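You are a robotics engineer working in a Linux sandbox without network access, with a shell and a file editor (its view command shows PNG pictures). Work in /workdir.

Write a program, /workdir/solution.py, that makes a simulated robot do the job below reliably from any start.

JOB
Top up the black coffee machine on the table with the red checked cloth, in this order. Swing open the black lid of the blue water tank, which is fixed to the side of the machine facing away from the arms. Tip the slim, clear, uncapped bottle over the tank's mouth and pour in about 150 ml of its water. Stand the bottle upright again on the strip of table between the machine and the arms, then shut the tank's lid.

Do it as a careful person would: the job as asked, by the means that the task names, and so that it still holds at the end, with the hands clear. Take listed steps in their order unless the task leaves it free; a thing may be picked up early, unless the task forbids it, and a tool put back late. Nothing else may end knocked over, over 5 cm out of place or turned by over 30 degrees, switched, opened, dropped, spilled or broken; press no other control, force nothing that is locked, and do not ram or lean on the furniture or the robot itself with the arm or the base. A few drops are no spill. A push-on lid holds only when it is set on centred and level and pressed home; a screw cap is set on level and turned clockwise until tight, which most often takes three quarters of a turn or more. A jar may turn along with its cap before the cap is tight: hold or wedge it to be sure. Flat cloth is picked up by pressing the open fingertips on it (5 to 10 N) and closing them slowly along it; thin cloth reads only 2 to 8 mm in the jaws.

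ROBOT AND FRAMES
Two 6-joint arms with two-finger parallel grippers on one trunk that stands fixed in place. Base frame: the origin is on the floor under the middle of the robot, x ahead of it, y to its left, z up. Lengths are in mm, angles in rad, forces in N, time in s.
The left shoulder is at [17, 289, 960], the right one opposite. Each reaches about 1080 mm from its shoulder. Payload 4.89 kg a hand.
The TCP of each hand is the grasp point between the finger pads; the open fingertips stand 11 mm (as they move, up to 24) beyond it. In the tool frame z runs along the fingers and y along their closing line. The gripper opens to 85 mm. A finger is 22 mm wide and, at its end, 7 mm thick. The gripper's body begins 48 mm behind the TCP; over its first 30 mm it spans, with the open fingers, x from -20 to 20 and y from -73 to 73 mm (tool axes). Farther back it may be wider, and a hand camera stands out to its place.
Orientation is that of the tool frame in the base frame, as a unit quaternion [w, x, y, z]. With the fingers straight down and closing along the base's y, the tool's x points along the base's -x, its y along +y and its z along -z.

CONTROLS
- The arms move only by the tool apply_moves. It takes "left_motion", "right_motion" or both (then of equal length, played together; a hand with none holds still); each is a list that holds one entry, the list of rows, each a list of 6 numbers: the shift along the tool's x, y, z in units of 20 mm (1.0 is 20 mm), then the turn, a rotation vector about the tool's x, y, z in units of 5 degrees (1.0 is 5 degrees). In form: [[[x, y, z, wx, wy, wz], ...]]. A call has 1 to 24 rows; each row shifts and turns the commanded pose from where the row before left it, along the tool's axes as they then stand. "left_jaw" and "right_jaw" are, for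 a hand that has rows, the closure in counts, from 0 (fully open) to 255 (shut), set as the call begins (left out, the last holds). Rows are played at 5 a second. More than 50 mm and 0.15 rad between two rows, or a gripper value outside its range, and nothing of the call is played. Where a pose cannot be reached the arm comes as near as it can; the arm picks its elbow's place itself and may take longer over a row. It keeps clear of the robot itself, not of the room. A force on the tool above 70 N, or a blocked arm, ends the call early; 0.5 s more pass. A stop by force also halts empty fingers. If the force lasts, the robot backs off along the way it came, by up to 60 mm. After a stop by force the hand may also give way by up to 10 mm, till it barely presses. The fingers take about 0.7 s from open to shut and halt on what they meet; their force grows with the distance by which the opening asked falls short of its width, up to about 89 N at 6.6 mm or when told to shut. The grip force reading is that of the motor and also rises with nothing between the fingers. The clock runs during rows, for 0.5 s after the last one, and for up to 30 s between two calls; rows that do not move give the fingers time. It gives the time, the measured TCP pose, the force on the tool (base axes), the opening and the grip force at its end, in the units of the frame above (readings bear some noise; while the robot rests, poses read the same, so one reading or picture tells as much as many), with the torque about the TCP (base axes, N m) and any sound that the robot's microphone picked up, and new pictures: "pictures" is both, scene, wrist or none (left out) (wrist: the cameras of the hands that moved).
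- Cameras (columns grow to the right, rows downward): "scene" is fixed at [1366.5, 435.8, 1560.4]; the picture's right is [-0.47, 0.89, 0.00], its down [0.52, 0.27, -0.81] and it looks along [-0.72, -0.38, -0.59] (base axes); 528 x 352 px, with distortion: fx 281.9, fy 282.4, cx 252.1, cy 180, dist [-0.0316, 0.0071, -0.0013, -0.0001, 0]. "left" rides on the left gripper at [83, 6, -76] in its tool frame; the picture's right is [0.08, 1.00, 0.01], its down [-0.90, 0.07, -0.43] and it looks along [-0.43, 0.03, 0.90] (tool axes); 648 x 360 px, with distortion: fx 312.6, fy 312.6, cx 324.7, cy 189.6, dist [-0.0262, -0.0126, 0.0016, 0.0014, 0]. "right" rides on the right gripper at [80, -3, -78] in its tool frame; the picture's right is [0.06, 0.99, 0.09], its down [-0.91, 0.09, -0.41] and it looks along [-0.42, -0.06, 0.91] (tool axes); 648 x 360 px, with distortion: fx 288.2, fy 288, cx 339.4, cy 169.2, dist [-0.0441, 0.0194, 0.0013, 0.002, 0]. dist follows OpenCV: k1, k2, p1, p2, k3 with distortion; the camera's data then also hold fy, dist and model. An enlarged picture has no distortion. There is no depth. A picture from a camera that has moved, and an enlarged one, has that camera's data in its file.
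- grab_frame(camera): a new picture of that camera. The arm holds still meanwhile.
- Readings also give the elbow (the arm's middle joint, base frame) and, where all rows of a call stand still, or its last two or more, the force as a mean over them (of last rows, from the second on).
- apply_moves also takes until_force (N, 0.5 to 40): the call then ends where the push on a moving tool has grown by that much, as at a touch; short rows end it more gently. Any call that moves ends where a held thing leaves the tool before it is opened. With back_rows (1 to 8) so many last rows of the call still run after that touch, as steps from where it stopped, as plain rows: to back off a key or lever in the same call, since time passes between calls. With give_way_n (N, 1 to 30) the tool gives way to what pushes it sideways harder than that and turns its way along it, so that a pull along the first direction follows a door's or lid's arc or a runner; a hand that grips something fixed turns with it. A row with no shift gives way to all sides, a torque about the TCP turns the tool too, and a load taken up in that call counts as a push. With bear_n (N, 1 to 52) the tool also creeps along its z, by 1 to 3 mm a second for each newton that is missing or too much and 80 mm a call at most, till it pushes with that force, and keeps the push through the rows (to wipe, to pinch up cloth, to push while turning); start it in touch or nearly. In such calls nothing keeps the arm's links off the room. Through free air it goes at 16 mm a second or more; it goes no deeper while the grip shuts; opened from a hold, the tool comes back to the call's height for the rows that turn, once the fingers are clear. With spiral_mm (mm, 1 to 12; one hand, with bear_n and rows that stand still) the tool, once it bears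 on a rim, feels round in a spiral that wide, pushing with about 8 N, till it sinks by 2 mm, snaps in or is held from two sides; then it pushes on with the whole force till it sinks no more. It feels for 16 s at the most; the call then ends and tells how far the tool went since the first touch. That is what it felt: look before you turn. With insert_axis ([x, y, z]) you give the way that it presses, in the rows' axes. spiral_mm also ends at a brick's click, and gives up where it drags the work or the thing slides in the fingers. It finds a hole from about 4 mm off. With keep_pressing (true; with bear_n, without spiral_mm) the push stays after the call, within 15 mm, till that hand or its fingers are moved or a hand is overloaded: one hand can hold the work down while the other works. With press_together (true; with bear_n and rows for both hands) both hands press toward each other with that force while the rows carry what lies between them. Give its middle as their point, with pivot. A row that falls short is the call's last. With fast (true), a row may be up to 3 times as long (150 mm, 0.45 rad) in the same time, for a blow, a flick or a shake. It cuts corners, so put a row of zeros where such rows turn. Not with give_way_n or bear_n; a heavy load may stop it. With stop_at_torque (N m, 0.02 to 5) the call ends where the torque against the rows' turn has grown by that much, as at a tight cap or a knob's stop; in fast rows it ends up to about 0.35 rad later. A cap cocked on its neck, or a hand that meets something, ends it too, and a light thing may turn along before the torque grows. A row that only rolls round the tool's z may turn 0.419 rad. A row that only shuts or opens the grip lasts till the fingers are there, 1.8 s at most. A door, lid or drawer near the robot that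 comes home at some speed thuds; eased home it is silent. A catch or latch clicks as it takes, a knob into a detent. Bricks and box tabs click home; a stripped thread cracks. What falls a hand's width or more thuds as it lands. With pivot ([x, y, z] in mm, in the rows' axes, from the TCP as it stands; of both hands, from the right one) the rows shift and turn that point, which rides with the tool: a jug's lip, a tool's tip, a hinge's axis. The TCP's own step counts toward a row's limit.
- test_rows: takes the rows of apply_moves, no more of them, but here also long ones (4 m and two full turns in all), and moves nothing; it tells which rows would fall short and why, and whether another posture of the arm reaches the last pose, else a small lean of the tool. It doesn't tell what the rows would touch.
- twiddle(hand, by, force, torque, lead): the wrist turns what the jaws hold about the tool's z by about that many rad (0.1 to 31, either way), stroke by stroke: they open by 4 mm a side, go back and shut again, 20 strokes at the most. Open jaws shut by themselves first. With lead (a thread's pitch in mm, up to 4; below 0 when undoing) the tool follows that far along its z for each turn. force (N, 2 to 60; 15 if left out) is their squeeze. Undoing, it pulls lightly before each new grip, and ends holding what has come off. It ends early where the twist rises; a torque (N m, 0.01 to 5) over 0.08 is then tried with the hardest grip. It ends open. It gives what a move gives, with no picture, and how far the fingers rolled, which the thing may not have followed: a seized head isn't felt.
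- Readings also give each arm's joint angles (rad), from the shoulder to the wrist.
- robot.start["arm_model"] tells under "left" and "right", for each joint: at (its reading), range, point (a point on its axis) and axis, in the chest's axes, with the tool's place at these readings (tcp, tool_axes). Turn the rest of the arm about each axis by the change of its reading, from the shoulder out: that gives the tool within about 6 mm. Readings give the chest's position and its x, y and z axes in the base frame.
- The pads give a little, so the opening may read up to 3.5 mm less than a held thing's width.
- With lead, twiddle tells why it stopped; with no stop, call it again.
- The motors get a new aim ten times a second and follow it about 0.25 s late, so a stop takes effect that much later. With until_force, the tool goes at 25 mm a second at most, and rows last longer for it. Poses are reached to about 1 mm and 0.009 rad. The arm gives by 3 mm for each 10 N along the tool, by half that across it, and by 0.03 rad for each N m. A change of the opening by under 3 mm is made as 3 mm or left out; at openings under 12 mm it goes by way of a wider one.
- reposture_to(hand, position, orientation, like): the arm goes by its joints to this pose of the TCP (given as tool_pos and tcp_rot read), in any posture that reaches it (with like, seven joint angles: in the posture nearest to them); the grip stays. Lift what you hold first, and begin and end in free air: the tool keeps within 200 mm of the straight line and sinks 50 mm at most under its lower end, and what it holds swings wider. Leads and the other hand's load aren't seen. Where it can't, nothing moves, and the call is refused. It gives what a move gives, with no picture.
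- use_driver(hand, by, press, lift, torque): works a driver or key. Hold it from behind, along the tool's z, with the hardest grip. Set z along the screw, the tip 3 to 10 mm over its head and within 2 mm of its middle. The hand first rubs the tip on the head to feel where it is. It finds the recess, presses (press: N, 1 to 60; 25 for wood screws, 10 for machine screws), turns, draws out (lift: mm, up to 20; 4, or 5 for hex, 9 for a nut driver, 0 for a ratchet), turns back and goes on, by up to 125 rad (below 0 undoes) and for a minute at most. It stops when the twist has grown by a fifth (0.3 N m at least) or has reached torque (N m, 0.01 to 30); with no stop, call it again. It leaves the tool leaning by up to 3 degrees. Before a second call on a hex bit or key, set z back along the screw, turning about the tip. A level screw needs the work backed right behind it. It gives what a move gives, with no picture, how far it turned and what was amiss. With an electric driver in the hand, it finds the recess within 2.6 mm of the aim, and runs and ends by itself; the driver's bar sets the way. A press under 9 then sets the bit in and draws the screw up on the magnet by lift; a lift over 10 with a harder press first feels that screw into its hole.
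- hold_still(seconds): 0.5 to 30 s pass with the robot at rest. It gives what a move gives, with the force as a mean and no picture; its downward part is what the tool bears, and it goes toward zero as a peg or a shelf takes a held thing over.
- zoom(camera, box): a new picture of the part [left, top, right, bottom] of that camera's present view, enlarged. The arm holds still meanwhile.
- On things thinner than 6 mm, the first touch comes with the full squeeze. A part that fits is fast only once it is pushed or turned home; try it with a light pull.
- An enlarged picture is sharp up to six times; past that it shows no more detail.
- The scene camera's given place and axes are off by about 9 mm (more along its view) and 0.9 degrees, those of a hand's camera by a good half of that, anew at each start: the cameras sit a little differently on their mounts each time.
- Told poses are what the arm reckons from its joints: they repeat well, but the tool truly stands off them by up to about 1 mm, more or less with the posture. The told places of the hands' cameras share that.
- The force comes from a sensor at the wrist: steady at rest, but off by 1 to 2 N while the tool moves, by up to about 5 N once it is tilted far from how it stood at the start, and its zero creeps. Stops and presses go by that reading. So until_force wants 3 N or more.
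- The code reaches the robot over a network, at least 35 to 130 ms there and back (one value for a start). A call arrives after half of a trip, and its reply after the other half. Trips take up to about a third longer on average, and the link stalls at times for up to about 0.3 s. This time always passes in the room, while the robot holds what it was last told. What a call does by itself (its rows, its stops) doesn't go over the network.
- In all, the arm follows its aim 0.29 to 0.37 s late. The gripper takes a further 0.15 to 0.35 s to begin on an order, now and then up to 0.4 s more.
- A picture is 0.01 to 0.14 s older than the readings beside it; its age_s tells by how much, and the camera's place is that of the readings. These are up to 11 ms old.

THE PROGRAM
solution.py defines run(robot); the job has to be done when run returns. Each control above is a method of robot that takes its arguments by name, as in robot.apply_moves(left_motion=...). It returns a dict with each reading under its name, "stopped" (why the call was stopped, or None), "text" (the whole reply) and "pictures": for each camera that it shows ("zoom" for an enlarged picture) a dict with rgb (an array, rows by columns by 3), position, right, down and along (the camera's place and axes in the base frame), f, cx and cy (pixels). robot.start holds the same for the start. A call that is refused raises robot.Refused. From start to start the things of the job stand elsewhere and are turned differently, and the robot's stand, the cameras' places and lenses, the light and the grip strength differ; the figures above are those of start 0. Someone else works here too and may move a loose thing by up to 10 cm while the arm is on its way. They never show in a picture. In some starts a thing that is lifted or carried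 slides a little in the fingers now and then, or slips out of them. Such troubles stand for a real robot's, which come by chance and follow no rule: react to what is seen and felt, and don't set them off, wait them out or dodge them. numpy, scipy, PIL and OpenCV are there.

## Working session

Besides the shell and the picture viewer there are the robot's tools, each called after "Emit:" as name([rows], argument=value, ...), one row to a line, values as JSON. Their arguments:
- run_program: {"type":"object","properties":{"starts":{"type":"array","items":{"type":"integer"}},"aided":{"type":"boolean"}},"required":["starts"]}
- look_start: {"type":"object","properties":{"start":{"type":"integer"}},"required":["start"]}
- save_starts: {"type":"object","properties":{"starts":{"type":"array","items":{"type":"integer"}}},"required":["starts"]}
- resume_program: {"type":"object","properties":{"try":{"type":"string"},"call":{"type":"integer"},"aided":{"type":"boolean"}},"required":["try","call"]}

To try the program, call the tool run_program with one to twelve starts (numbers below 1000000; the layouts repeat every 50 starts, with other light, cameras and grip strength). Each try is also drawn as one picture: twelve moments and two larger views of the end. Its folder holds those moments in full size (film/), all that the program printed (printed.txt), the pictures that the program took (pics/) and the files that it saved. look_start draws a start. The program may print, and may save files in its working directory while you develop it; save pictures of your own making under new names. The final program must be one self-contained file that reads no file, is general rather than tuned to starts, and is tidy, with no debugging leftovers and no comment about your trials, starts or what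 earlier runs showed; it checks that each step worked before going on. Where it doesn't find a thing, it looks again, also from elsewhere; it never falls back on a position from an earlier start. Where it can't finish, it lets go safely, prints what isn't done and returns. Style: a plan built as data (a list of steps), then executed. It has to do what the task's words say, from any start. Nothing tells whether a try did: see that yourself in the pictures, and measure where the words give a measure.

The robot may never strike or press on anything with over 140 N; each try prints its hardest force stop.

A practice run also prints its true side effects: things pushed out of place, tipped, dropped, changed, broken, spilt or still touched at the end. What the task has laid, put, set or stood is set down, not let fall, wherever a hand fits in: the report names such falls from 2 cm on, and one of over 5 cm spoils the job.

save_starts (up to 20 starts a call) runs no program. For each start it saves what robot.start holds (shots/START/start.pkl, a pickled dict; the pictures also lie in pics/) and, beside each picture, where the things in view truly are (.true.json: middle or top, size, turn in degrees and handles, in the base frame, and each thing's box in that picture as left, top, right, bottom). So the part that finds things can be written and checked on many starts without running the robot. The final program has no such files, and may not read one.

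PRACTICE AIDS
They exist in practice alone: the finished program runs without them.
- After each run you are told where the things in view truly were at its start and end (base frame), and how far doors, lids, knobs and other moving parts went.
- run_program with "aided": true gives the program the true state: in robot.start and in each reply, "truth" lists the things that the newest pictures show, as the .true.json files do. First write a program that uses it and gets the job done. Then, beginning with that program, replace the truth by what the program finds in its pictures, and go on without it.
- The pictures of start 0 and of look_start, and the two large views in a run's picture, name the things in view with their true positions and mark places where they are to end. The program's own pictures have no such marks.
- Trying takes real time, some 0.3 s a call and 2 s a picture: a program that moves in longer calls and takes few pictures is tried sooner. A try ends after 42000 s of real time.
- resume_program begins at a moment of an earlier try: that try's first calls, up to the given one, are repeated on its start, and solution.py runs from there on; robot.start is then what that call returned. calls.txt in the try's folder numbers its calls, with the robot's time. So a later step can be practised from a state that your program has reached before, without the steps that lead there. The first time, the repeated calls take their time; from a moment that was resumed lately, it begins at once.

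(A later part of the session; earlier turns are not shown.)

View /workdir/pics/a.png

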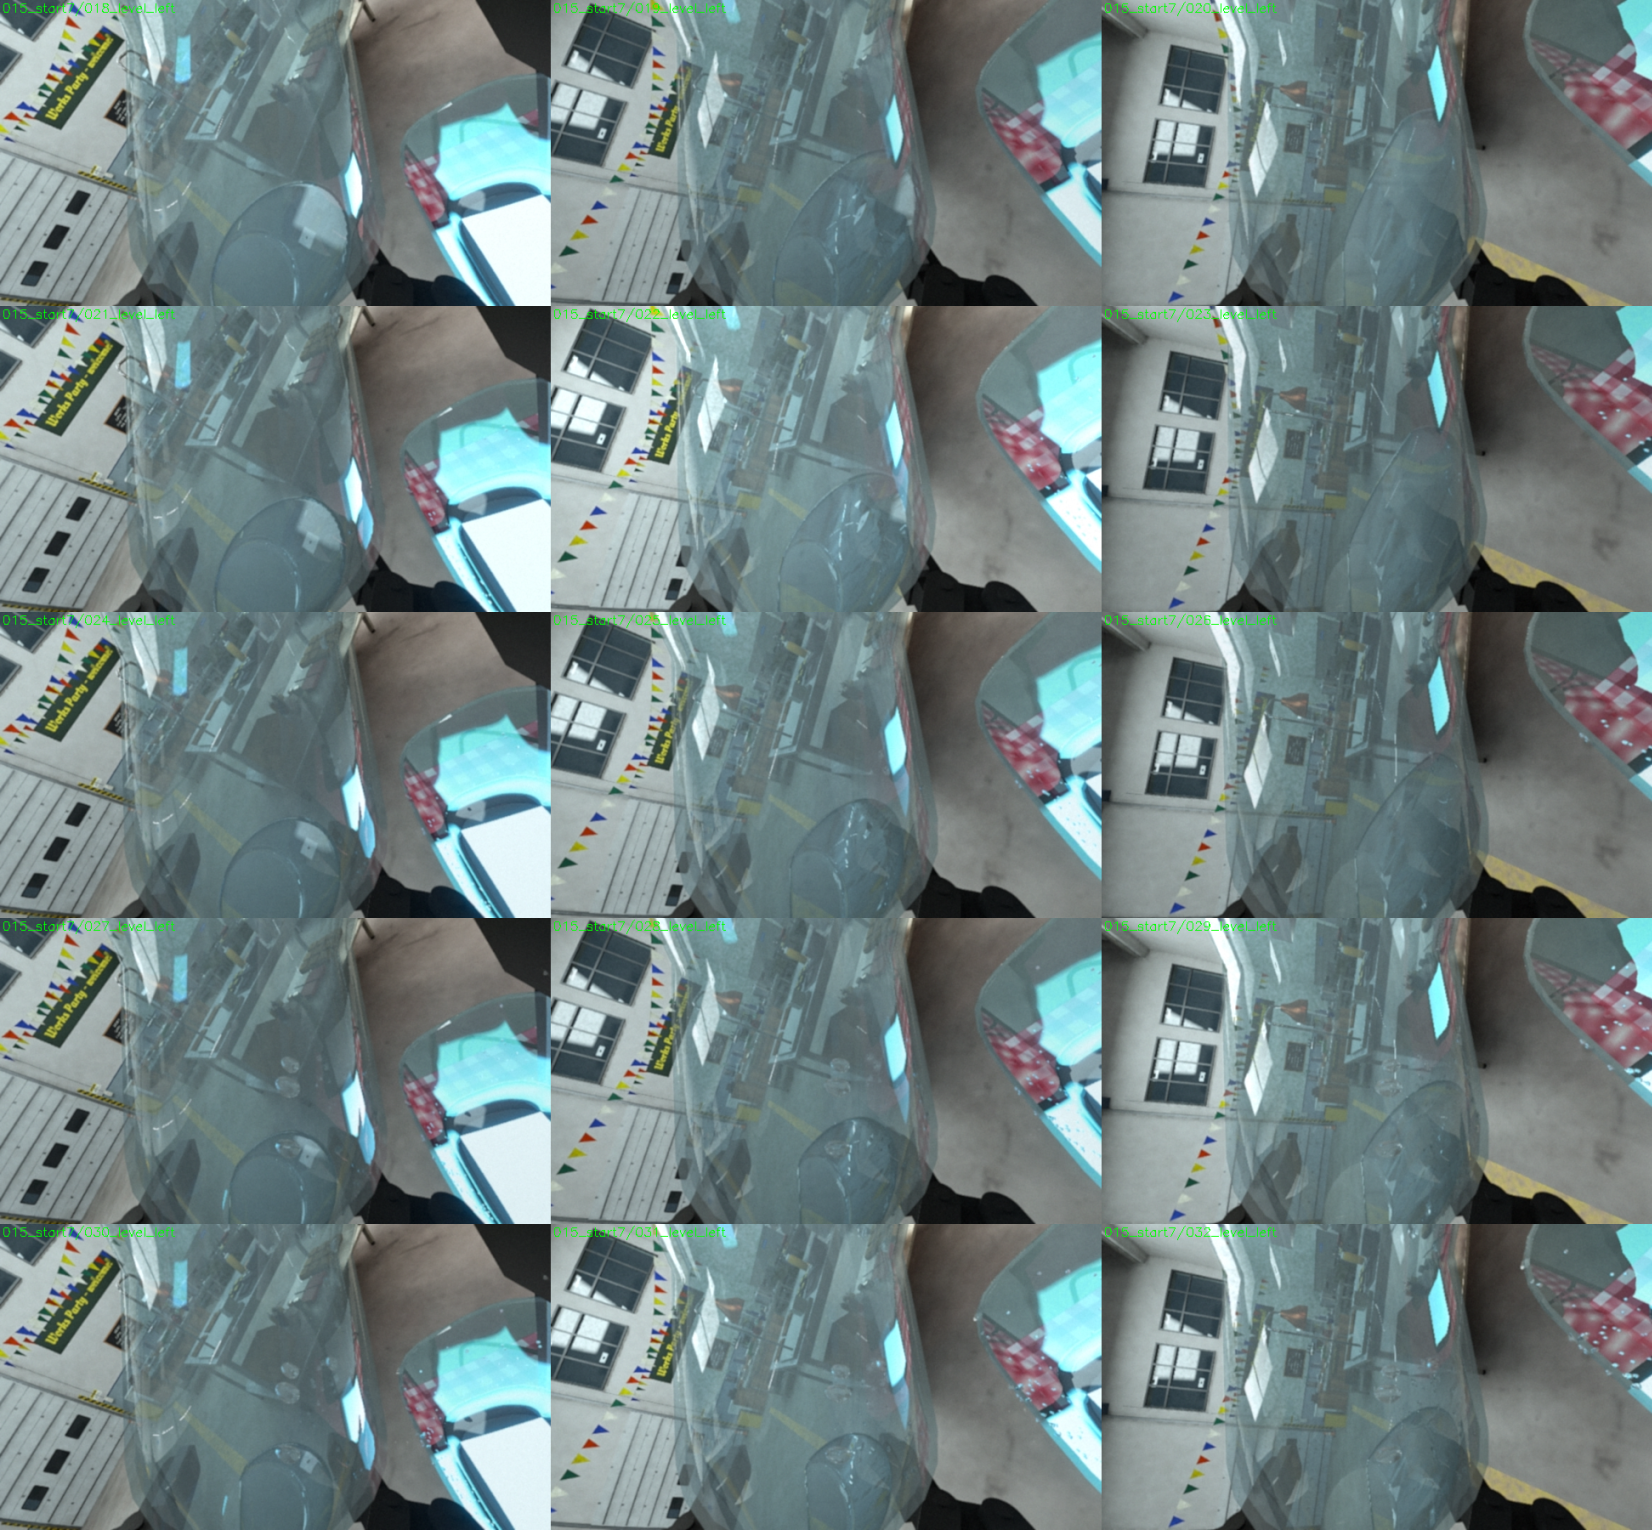

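View /workdir/pics/b.png

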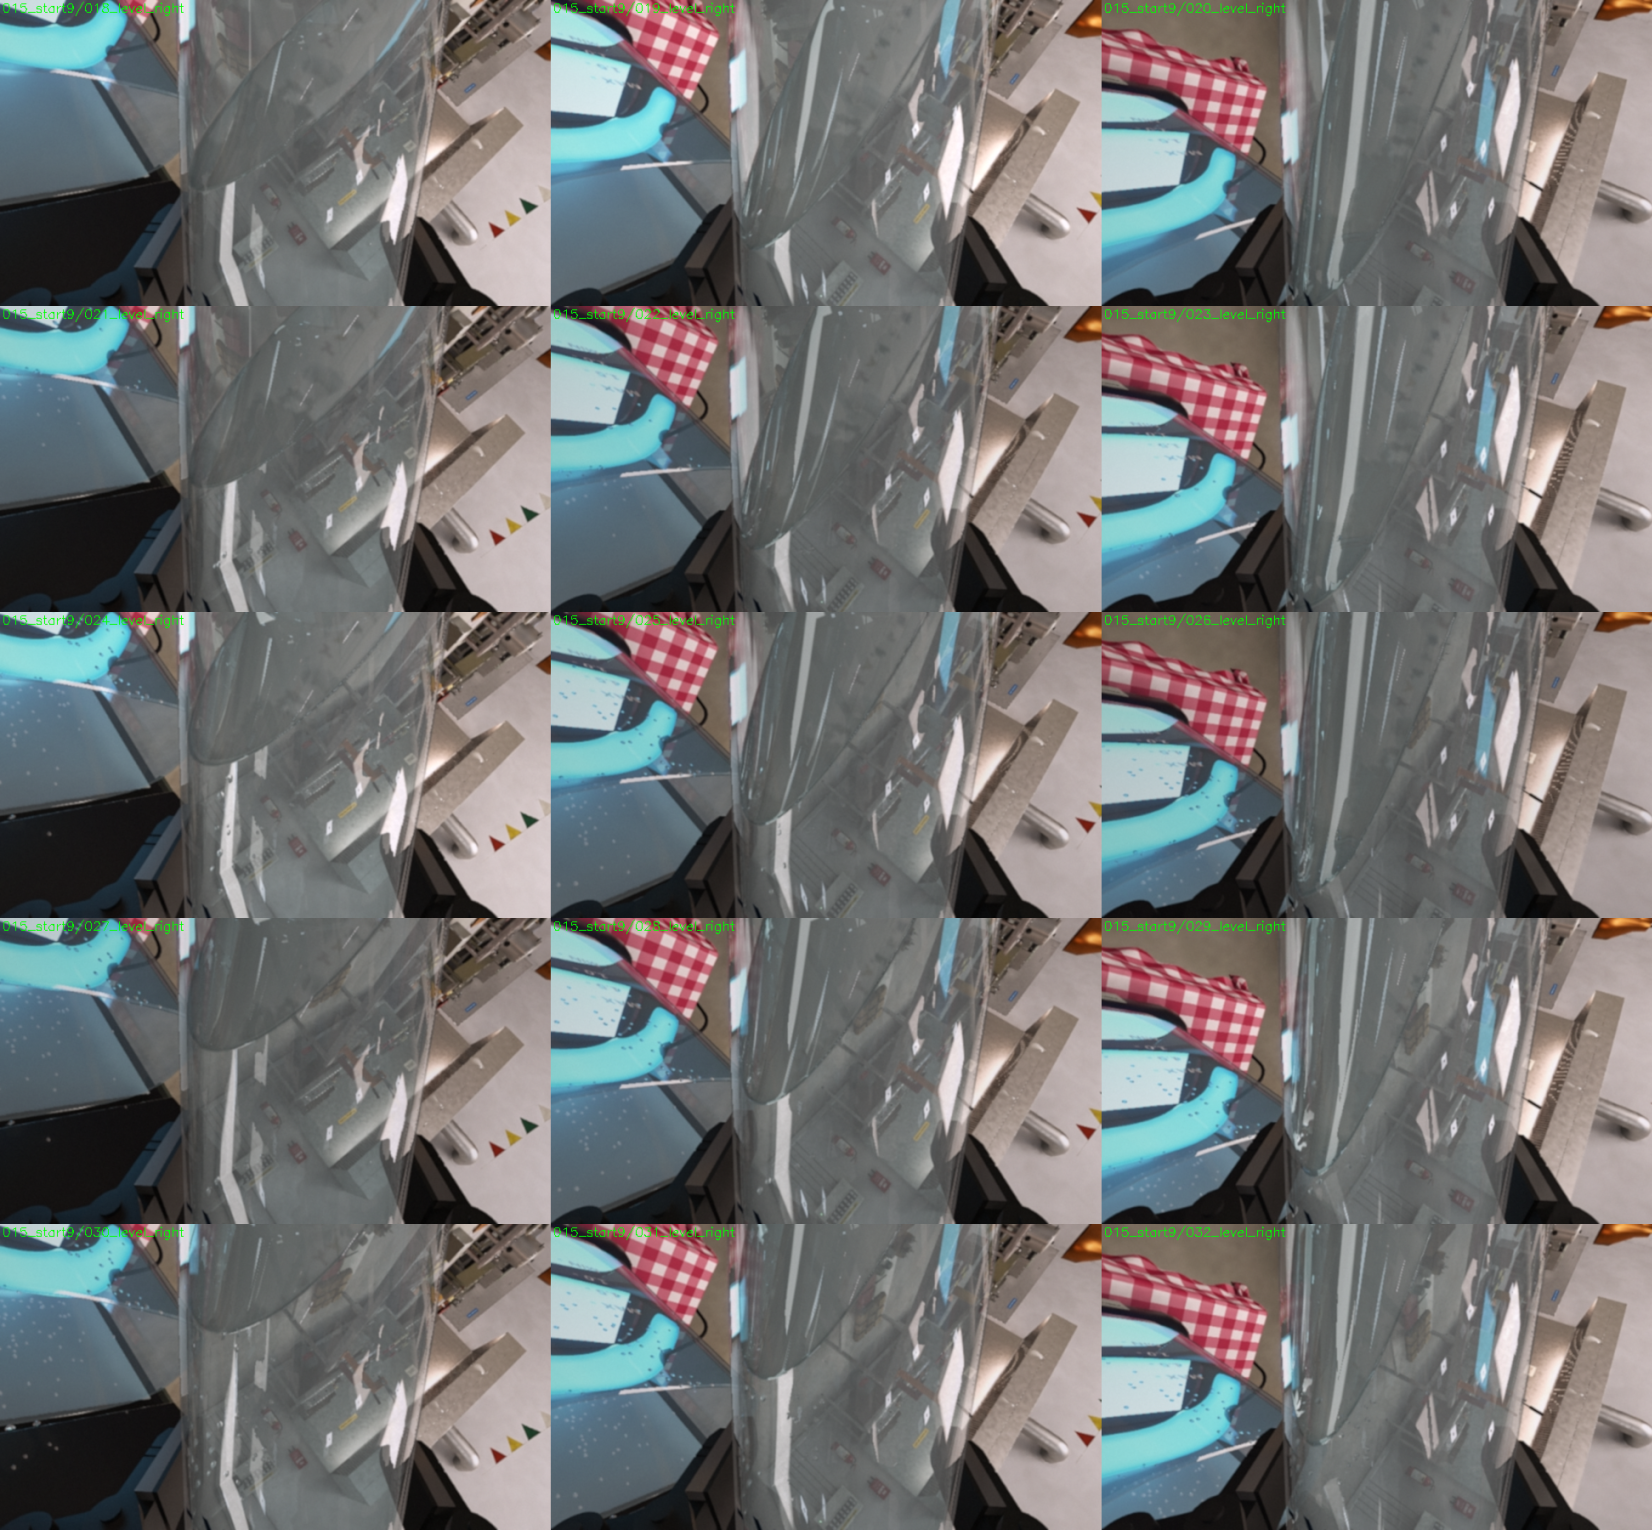

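```bash
cd /workdir && wc -l src/*.py dev/*.py && cat src/p1_geom.py src/p2_arm.py src/p3_room.py
```

```text
   79 src/p1_geom.py
  110 src/p2_arm.py
  160 src/p3_room.py
   73 src/p4_hands.py
  250 src/p5_choose.py
   71 src/p6_see.py
   35 dev/aid.py
   92 dev/base.py
   23 dev/e1.py
   13 dev/e2.py
   23 dev/e3.py
   17 dev/e4.py
   28 dev/e5.py
    7 dev/e5h.py
   22 dev/e6.py
   17 dev/e7.py
   21 dev/e8.py
   33 dev/e9.py
  111 dev/j1.py
    9 dev/lib.py
   11 dev/mont.py
   11 dev/show.py
   44 dev/study.py
   30 dev/study2.py
   24 dev/study3.py
   27 dev/study4.py
   10 dev/summ.py
   22 dev/summ2.py
   18 dev/t_cloth.py
    7 dev/t_lid.py
   28 dev/t_pour.py
   18 dev/t_relay.py
   23 dev/t_self.py
   21 dev/vis.py
 1488 total
"""Top up the coffee machine: open the tank, pour 150 ml, stand the bottle back, shut the tank.

Lengths are in mm, angles in rad, forces in N, volumes in ml.
Machine frame: the origin lies on the lid's hinge, x runs along the hinge toward the machine's
back, y points from the machine toward the tank, z is up.
Bottle frame: the origin is the middle of its foot, z runs toward its mouth.
"""
import itertools
from dataclasses import dataclass, field, replace
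from functools import partial

import cv2
import numpy as np
from scipy import ndimage, optimize
from scipy.sparse.csgraph import dijkstra
from scipy.spatial.transform import Rotation

DEG = np.pi / 180
X, Y, Z = np.eye(3)


class Failed(Exception):
    """A step could not be done."""


# ---------------------------------------------------------------- geometry

def turn(axis, angle):
    """Pose(s) turned about the coordinate axis 0, 1 or 2."""
    angle = np.asarray(angle, float)
    pose = np.zeros(angle.shape + (4, 4))
    i, j = (axis + 1) % 3, (axis + 2) % 3
    pose[..., axis, axis] = pose[..., 3, 3] = 1
    pose[..., i, i] = pose[..., j, j] = np.cos(angle)
    pose[..., j, i] = np.sin(angle)
    pose[..., i, j] = -np.sin(angle)
    return pose


def shift(x, y, z):
    """Pose(s) shifted along the axes."""
    offset = np.stack(np.broadcast_arrays(x, y, z), -1)
    pose = np.tile(np.eye(4), offset.shape[:-1] + (1, 1))
    pose[..., :3, 3] = offset
    return pose


def make_pose(position, axes):
    pose = np.eye(4)
    pose[:3, :3], pose[:3, 3] = axes, position
    return pose


def twist(vector):
    """The pose of a shift and a rotation vector."""
    return make_pose(vector[:3], Rotation.from_rotvec(vector[3:]).as_matrix())


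def step_between(a, b):
    """Shift and rotation vector that lead from pose(s) a to b, in a's axes."""
    step = np.linalg.inv(a) @ b
    return np.concatenate([step[..., :3, 3], Rotation.from_matrix(step[..., :3, :3]).as_rotvec()], -1)


def carry(pose, points):
    """Points of a frame, as its parent frame sees them."""
    return np.asarray(points, float) @ pose[:3, :3].T + pose[:3, 3]


def straight(a, b, mm=30.0, rad=0.1):
    """Poses on the straight way from a (left out) to b."""
    step = step_between(a, b)
    count = int(np.ceil(max(np.linalg.norm(step[:3]) / mm, np.linalg.norm(step[3:]) / rad, 1)))
    return np.array([a @ twist(step * k / count) for k in range(1, count + 1)])


def grid(*axes):
    """All combinations of the axes' values, one to a row."""
    return np.array(list(itertools.product(*axes)), float)


# ---------------------------------------------------------------- the arms

SIDES = {"left": 1, "right": -1}
OTHER = {"left": "right", "right": "left"}
UPPER_ARM, FOREARM, WRIST_SIDE, WRIST_LINK, HAND_LENGTH = 425.0, 392.0, 134.0, 100.0, 242.0
JOINT_LOW = np.array([-2.967, -1.658, 0.035, -1.152, -2.967, -3.054])
JOINT_HIGH = np.array([2.967, 1.955, 2.862, 4.765, 2.967, 3.054])
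FINGERS_DOWN = turn(1, np.pi)
OPEN = 85.0


def shoulder(hand):
    return np.array([60.0, 420.0 * SIDES[hand], 960.0])


def arm_links(hand, joints):
    """Frames of the upper arm, forearm, wrist and tool."""
    s, q = SIDES[hand], np.moveaxis(np.asarray(joints), -1, 0)
    upper = shift(*shoulder(hand)) @ turn(2, -s * q[0]) @ turn(1, q[1])
    fore = upper @ shift(0, 0, UPPER_ARM) @ turn(1, q[2])
    wrist = fore @ shift(0, -s * WRIST_SIDE, FOREARM) @ turn(1, -q[3])
    tool = (wrist @ shift(WRIST_LINK, 0, 0) @ turn(0, s * (q[4] - np.pi / 2)) @ turn(2, s * q[5])
            @ (FINGERS_DOWN @ shift(0, 0, HAND_LENGTH)))
    return upper, fore, wrist, tool


def tool_pose(hand, joints):
    return arm_links(hand, joints)[3]


def solve_arm(hand, pose):
    """Joint angles for tool pose(s), with the elbow up and the wrist unflipped; NaN out of reach."""
    s = SIDES[hand]
    wrist = pose[..., :3, 3] - HAND_LENGTH * pose[..., :3, 2] - shoulder(hand)
    radius = np.hypot(wrist[..., 0], wrist[..., 1])
    with np.errstate(invalid="ignore"):
        heading = np.arctan2(wrist[..., 1], wrist[..., 0]) + s * np.arcsin(WRIST_SIDE / radius)
        rest = turn(2, -heading) @ pose @ FINGERS_DOWN
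        bend = np.arcsin(np.clip(-rest[..., 1, 2], -1, 1))
        pitch = np.arctan2(rest[..., 0, 2], rest[..., 2, 2])
        rest = turn(0, -bend) @ turn(1, -pitch) @ rest
        out = np.sqrt(radius ** 2 - WRIST_SIDE ** 2) - WRIST_LINK * np.cos(pitch)
        up = wrist[..., 2] + WRIST_LINK * np.sin(pitch)
        elbow = np.arccos((out ** 2 + up ** 2 - UPPER_ARM ** 2 - FOREARM ** 2) / (2 * UPPER_ARM * FOREARM))
    lean = np.arctan2(out, up) - np.arctan2(FOREARM * np.sin(elbow), UPPER_ARM + FOREARM * np.cos(elbow))
    nod = (lean + elbow - pitch + 1.335) % (2 * np.pi) - 1.335
    roll = s * np.arctan2(rest[..., 1, 0], rest[..., 0, 0])
    return np.stack([-s * heading, lean, elbow, nod, s * bend + np.pi / 2, roll], -1)


def joint_room(joints):
    """How far the joints stay from their limits and from the arm's singular postures."""
    _, lean, elbow, nod, bend, _ = np.moveaxis(joints, -1, 0)
    out = UPPER_ARM * np.sin(lean) + FOREARM * np.sin(lean + elbow) + WRIST_LINK * np.cos(lean + elbow - nod)
    room = np.minimum(joints - JOINT_LOW, JOINT_HIGH - joints).min(-1) - 0.03
    return np.nan_to_num(np.minimum.reduce([room, elbow - 0.2, bend - 0.17, (out - 120) / 400]), nan=-1.0)


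def ball_chain(a, b, radius, count):
    return np.c_[np.linspace(a, b, count), np.full(count, float(radius))]


def hand_balls(width, pads=True):
    """Balls (x, y, z, radius) that cover a hand at this opening, in its tool frame."""
    y = width / 2 + 8
    swing = np.arcsin((y - 13) / 57)
    z = 57 * np.cos(swing) - 77.5
    knuckle = np.array([31 + 32 * np.cos(0.6 - swing), 32 * np.sin(0.6 - swing) - 83.5])
    quarter = [[12, y, z - 1, 9], [5, y + 16, z - 5, 11], [12, y / 2 + 6, z / 2 - 39, 11]]
    if pads:
        quarter += [[6, y - 4, z + 40, 6.5], [6, y - 4, z + 22, 7]]
    half = np.vstack([quarter, np.multiply(quarter, [-1, 1, 1, 1]),
                      [[0, *knuckle, 15], [0, *(knuckle + [y + 16, z - 5]) / 2, 15], [0, 20, -86, 26]]])
    middle = [[0, 0, -112, 42], [0, 0, -145, 42], [0, 0, -178, 42], [0, 0, -210, 42],
              [84, 0, -88, 25], [55, 0, -105, 16], [-42, 0, -82, 21], [-42, 0, -104, 21]]
    return np.vstack([half, half * [1, -1, 1, 1], middle])


def place_balls(frames, balls):
    centres = balls[:, :3] @ np.swapaxes(frames[..., :3, :3], -1, -2) + frames[..., None, :3, 3]
    return np.concatenate([centres, np.broadcast_to(balls[:, 3:], centres.shape[:-1] + (1,))], -1)


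def arm_balls(hand, joints, tool_balls):
    """Balls that cover the upper arm, forearm, wrist and tool, in the base frame."""
    s = SIDES[hand]
    upper = np.vstack([ball_chain([0, 0, 0], [0, -s * 150, 0], 68, 3),
                       ball_chain([0, -s * 138, 70], [0, -s * 138, 355], 50, 6),
                       ball_chain([0, -s * 150, UPPER_ARM], [0, -s * 10, UPPER_ARM], 66, 3)])
    fore = ball_chain([0, -s * 7, 70], [0, -s * 7, FOREARM - 55], 44, 6)
    wrist = np.vstack([ball_chain([0, s * 145, 0], [0, s * 45, 0], 48, 3), ball_chain([-15, 0, 0], [100, 0, 0], 50, 3)])
    return [place_balls(f, b) for f, b in zip(arm_links(hand, joints), (upper, fore, wrist, tool_balls))]


def ball_gap(a, b):
    """Least gap between two sets of balls."""
    squares = ((a[..., :3] ** 2).sum(-1)[..., :, None] + (b[..., :3] ** 2).sum(-1)[..., None, :]
               - 2 * a[..., :3] @ np.swapaxes(b[..., :3], -1, -2))
    return (np.sqrt(np.abs(squares)) - a[..., :, None, 3] - b[..., None, :, 3]).min((-1, -2))


def box_gap(balls, boxes):
    """Least gap between balls and boxes (x from, to, y from, to, z from, to)."""
    gap = np.inf
    for box in np.asarray(boxes, float):
        outside = np.maximum(np.maximum(box[0::2] - balls[..., :3], balls[..., :3] - box[1::2]), 0)
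        gap = np.minimum(gap, (np.sqrt(np.einsum("...i,...i", outside, outside)) - balls[..., 3]).min(-1))
    return gap


# ---------------------------------------------------------------- the things and the free space

TABLE_Z = -347.5
TABLE_TOP = (-277.0, 273.0, -393.0, 143.0)
STRIP = (-245.0, 235.0, -377.0, -257.0)
TABLE_BOX = [-300, 296, -415, 165, -1100, TABLE_Z]
MACHINE_BOXES = [
    [-82, 138, -222, 0, TABLE_Z, 22],        # housing
    [-212, -70, -168, -18, TABLE_Z, -285],   # drip tray
    [-160, -80, -132, -52, TABLE_Z, -195],   # cup on the tray
    [-185, -70, -142, -42, -160, -28],       # brewing head
    [-10, 60, -240, -200, -170, -100],       # power knob
    [-80, 76, -100, -18, 0, 212],            # stacked cups
    [-80, 140, -212, -118, 0, 108],          # cup, sugar and stirrers
]
CLUTTER_HEIGHT = 32.0
MAP_MIDDLE, MAP_REACH, MAP_STEP = shift(0, -125, TABLE_Z), 400.0, 4.0
TANK_BOX = [-56, 120, -5, 112, TABLE_Z, -17]
STAND_BOXES = [[-110, 170, -550, 550, 735, 800], [-80, 25, -40, 40, 0, 1500], [-130, 60, -110, 110, 1450, 1800],
               [-15, 135, 345, 495, 790, 960], [-15, 135, -495, -345, 790, 960],
               [-900, -250, -2e3, 2e3, 0, 3e3], [-900, 2e3, 900, 2e3, 0, 3e3], [-900, 2e3, -2e3, -900, 0, 3e3]]
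MOUTH = np.array([32.0, 53.0, -17.0])
MOUTH_RADII = np.array([84.0, 55.0])
LID_OPEN = 80 * DEG
LID_BOXES = [[-59, 123, 0, 116, -14, 0], [-14, 76, 116, 139, -13, -1]]
HANDLE_MIDDLE, HANDLE_HALF, HANDLE_RADIUS = np.array([31.0, 133.0, -7.0]), 39.5, 5.5
BOTTLE_HEIGHT, BOTTLE_RADIUS, NECK_RADIUS = 195.0, 39.0, 19.0
BOTTLE_SHAPE = np.array([[0, 39.0], [130, 39.0], [172, 19.0], [195, 19.0]])
BOTTLE_BALLS = np.vstack([ball_chain([0, 0, 42], [0, 0, 122], 42, 4), [[0, 0, 158, 29], [0, 0, 182, 23]],
                          [[27 * np.cos(a), 27 * np.sin(a), 13, 14] for a in np.arange(8) * np.pi / 4]])
CLEARANCE, OWN_CLEARANCE = 30.0, 21.0
CARRY_TILT, MOST_TILT = 45 * DEG, 102 * DEG
JOINT_WEIGHTS = np.array([1.6, 1.6, 1.2, 0.7, 0.7, 0.4])
RNG = np.random.default_rng(0)


@dataclass
class Room:
    """What the arms have to keep clear of."""
    machine: np.ndarray
    lid_angles: tuple = (0.0, 20 * DEG, 40 * DEG)
    bottle: np.ndarray = None
    arms: dict = field(default_factory=dict)
    clutter: np.ndarray = None

    def standing(self, spot):
        """The pose of a bottle that stands on the table at this spot of the machine frame."""
        return self.machine @ shift(spot[0], spot[1], TABLE_Z)

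    def elbow_room(self, spots):
        """Distance from spots of the machine frame to the nearest part of the table not seen bare."""
        if self.clutter is None:
            return np.zeros(spots.shape[:-1])
        cells = np.clip((spots - MAP_MIDDLE[:2, 3] + MAP_REACH) // MAP_STEP, 0, len(self.clutter) - 1).astype(int)
        return self.clutter[cells[..., 0], cells[..., 1]]

    def gap(self, hand, joints, tool_balls):
        """Least distance from the arm to anything else, for each set of joint angles."""
        upper, fore, wrist, tool = arm_balls(hand, joints, tool_balls)
        balls = np.concatenate([upper[..., 5:, :], fore, wrist, tool], -2)
        own = [box_gap(balls, STAND_BOXES), ball_gap(np.concatenate([wrist, tool], -2), upper),
               ball_gap(tool, np.concatenate([fore, wrist[..., :1, :]], -2))]
        if OTHER[hand] in self.arms:
            own.append(ball_gap(balls, np.vstack(arm_balls(OTHER[hand], self.arms[OTHER[hand]], hand_balls(OPEN)))))
        gaps = [2 * (np.minimum.reduce(own) - OWN_CLEARANCE)]
        if self.bottle is not None:
            gaps.append(ball_gap(balls, place_balls(self.standing(self.bottle), BOTTLE_BALLS[:6])))
        balls[..., :3] = carry(np.linalg.inv(self.machine), balls[..., :3])
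        above = np.maximum(balls[..., 2] - TABLE_Z - CLUTTER_HEIGHT, 0)
        gaps.append((np.hypot(self.elbow_room(balls[..., :2]), above) - balls[..., 3]).min(-1))
        gaps.append(box_gap(balls, MACHINE_BOXES + [TABLE_BOX, TANK_BOX]))
        gaps += [box_gap(balls @ turn(0, angle), LID_BOXES) for angle in self.lid_angles]
        return np.minimum.reduce(gaps)

    def rate(self, hand, paths, tool_balls):
        """Joint angles along paths of tool poses, with each path's least joint room and least gap."""
        joints = solve_arm(hand, paths)
        room = joint_room(joints).min(-1)
        if paths.shape[1] > 1:
            room[np.abs(np.diff(joints, axis=1)).max((1, 2)) > 0.7] = -1
        gap = np.full(len(paths), -np.inf)
        reached = np.flatnonzero(room > 0)
        for part in np.array_split(reached, len(reached) // 100 + 1):
            if len(part):
                gap[part] = self.gap(hand, joints[part], tool_balls).min(-1)
        return joints, room, gap

    def route(self, hand, start, goal, tool_balls, grip=None):
        """Joint waypoints from start to goal through free space; a bottle held by grip stays fairly upright."""
        ends = np.array([start, goal])
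        least_room = min(0.02, joint_room(ends).min() - 0.005)
        end_gaps = self.gap(hand, ends, tool_balls)

        def advance(a, b, clearance):
            """The farthest posture that the straight way from a to b reaches."""
            line = np.linspace(a, b, int(np.abs((b - a) * JOINT_WEIGHTS).sum() / 0.05) + 2)
            for first in range(1, len(line), 16):
                joints = line[first:first + 16]
                away = np.linalg.norm((joints[:, None] - ends) * JOINT_WEIGHTS, axis=-1)
                needed = np.minimum(clearance, (end_gaps - 2 + 50 * away ** 2).min(-1))
                free = (self.gap(hand, joints, tool_balls) >= needed) & (joint_room(joints) > least_room)
                if grip is not None:
                    free &= tool_pose(hand, joints)[:, 2, :3] @ grip[2, :3] > np.cos(CARRY_TILT + 5 * DEG)
                if not free.all():
                    return line[first + np.argmin(free) - 1]
            return b

        for clearance in (CLEARANCE, 0.7 * CLEARANCE, 0.4 * CLEARANCE):
            ways = (connect(start, goal, self.postures(hand, ends, grip), partial(advance, clearance=clearance))
                    for _ in range(3))
            ways = list(itertools.takewhile(bool, ways))
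            if ways:
                return min(ways, key=lambda way: np.linalg.norm(np.diff(way, axis=0) * JOINT_WEIGHTS, axis=1).sum())
        raise Failed(f"the {hand} arm finds no free way")

    def postures(self, hand, ends, grip, count=6000):
        """Random postures: around and between two ends, and with the bottle upright anywhere about the machine."""
        share = np.clip(RNG.uniform(-0.5, 1.5, (count, 1)), 0, 1)
        spread = RNG.uniform(0.1, 1.0, (count, 1)) * RNG.normal(size=(count, 6)) / JOINT_WEIGHTS
        joints = ends[0] + share * (ends[1] - ends[0]) + spread
        if grip is not None:
            x, y, z, spin = RNG.uniform([-550, -700, -300, 0], [550, 450, 350, 2 * np.pi], (count, 4)).T
            joints = np.vstack([joints, solve_arm(hand, self.machine @ shift(x, y, z) @ turn(2, spin) @ grip)])
            joints = joints[tool_pose(hand, joints)[:, 2, :3] @ grip[2, :3] > np.cos(CARRY_TILT)]
        return RNG.permutation(joints[joint_room(joints) > 0.05])[:1200]


def connect(start, goal, targets, advance):
    """Grow a tree of free moves from either end toward the targets till the two meet."""
    def grow(tree, target):
        tips = np.array([branch[-1] for branch in tree])
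        branch = tree[np.linalg.norm((tips - target) * JOINT_WEIGHTS, axis=1).argmin()]
        reached = advance(branch[-1], target)
        if reached is not target:
            reached = 0.8 * reached + 0.2 * branch[-1]
        tree.append(branch + [reached])
        return reached

    if advance(start, goal) is goal:
        return [start, goal]
    trees = [[[start]], [[goal]]]
    for k, target in enumerate(targets):
        tip = grow(trees[k % 2], target)
        if grow(trees[1 - k % 2], tip) is tip:
            return shorten(trees[0][-1] + trees[1][-1][-2::-1], advance)
    return None


def shorten(way, advance):
    """Cut the corners of a way wherever that is free."""
    for _ in range(4):
        dense = [q for a, b in zip(way, way[1:]) for q in np.linspace(a, b, 5)[:-1]] + way[-1:]
        here, way = 0, dense[:1]
        while here < len(dense) - 1:
            here = next(k for k in range(len(dense) - 1, here, -1)
                        if k == here + 1 or advance(dense[here], dense[k]) is dense[k])
            way.insert(0, dense[here])
    return way
```

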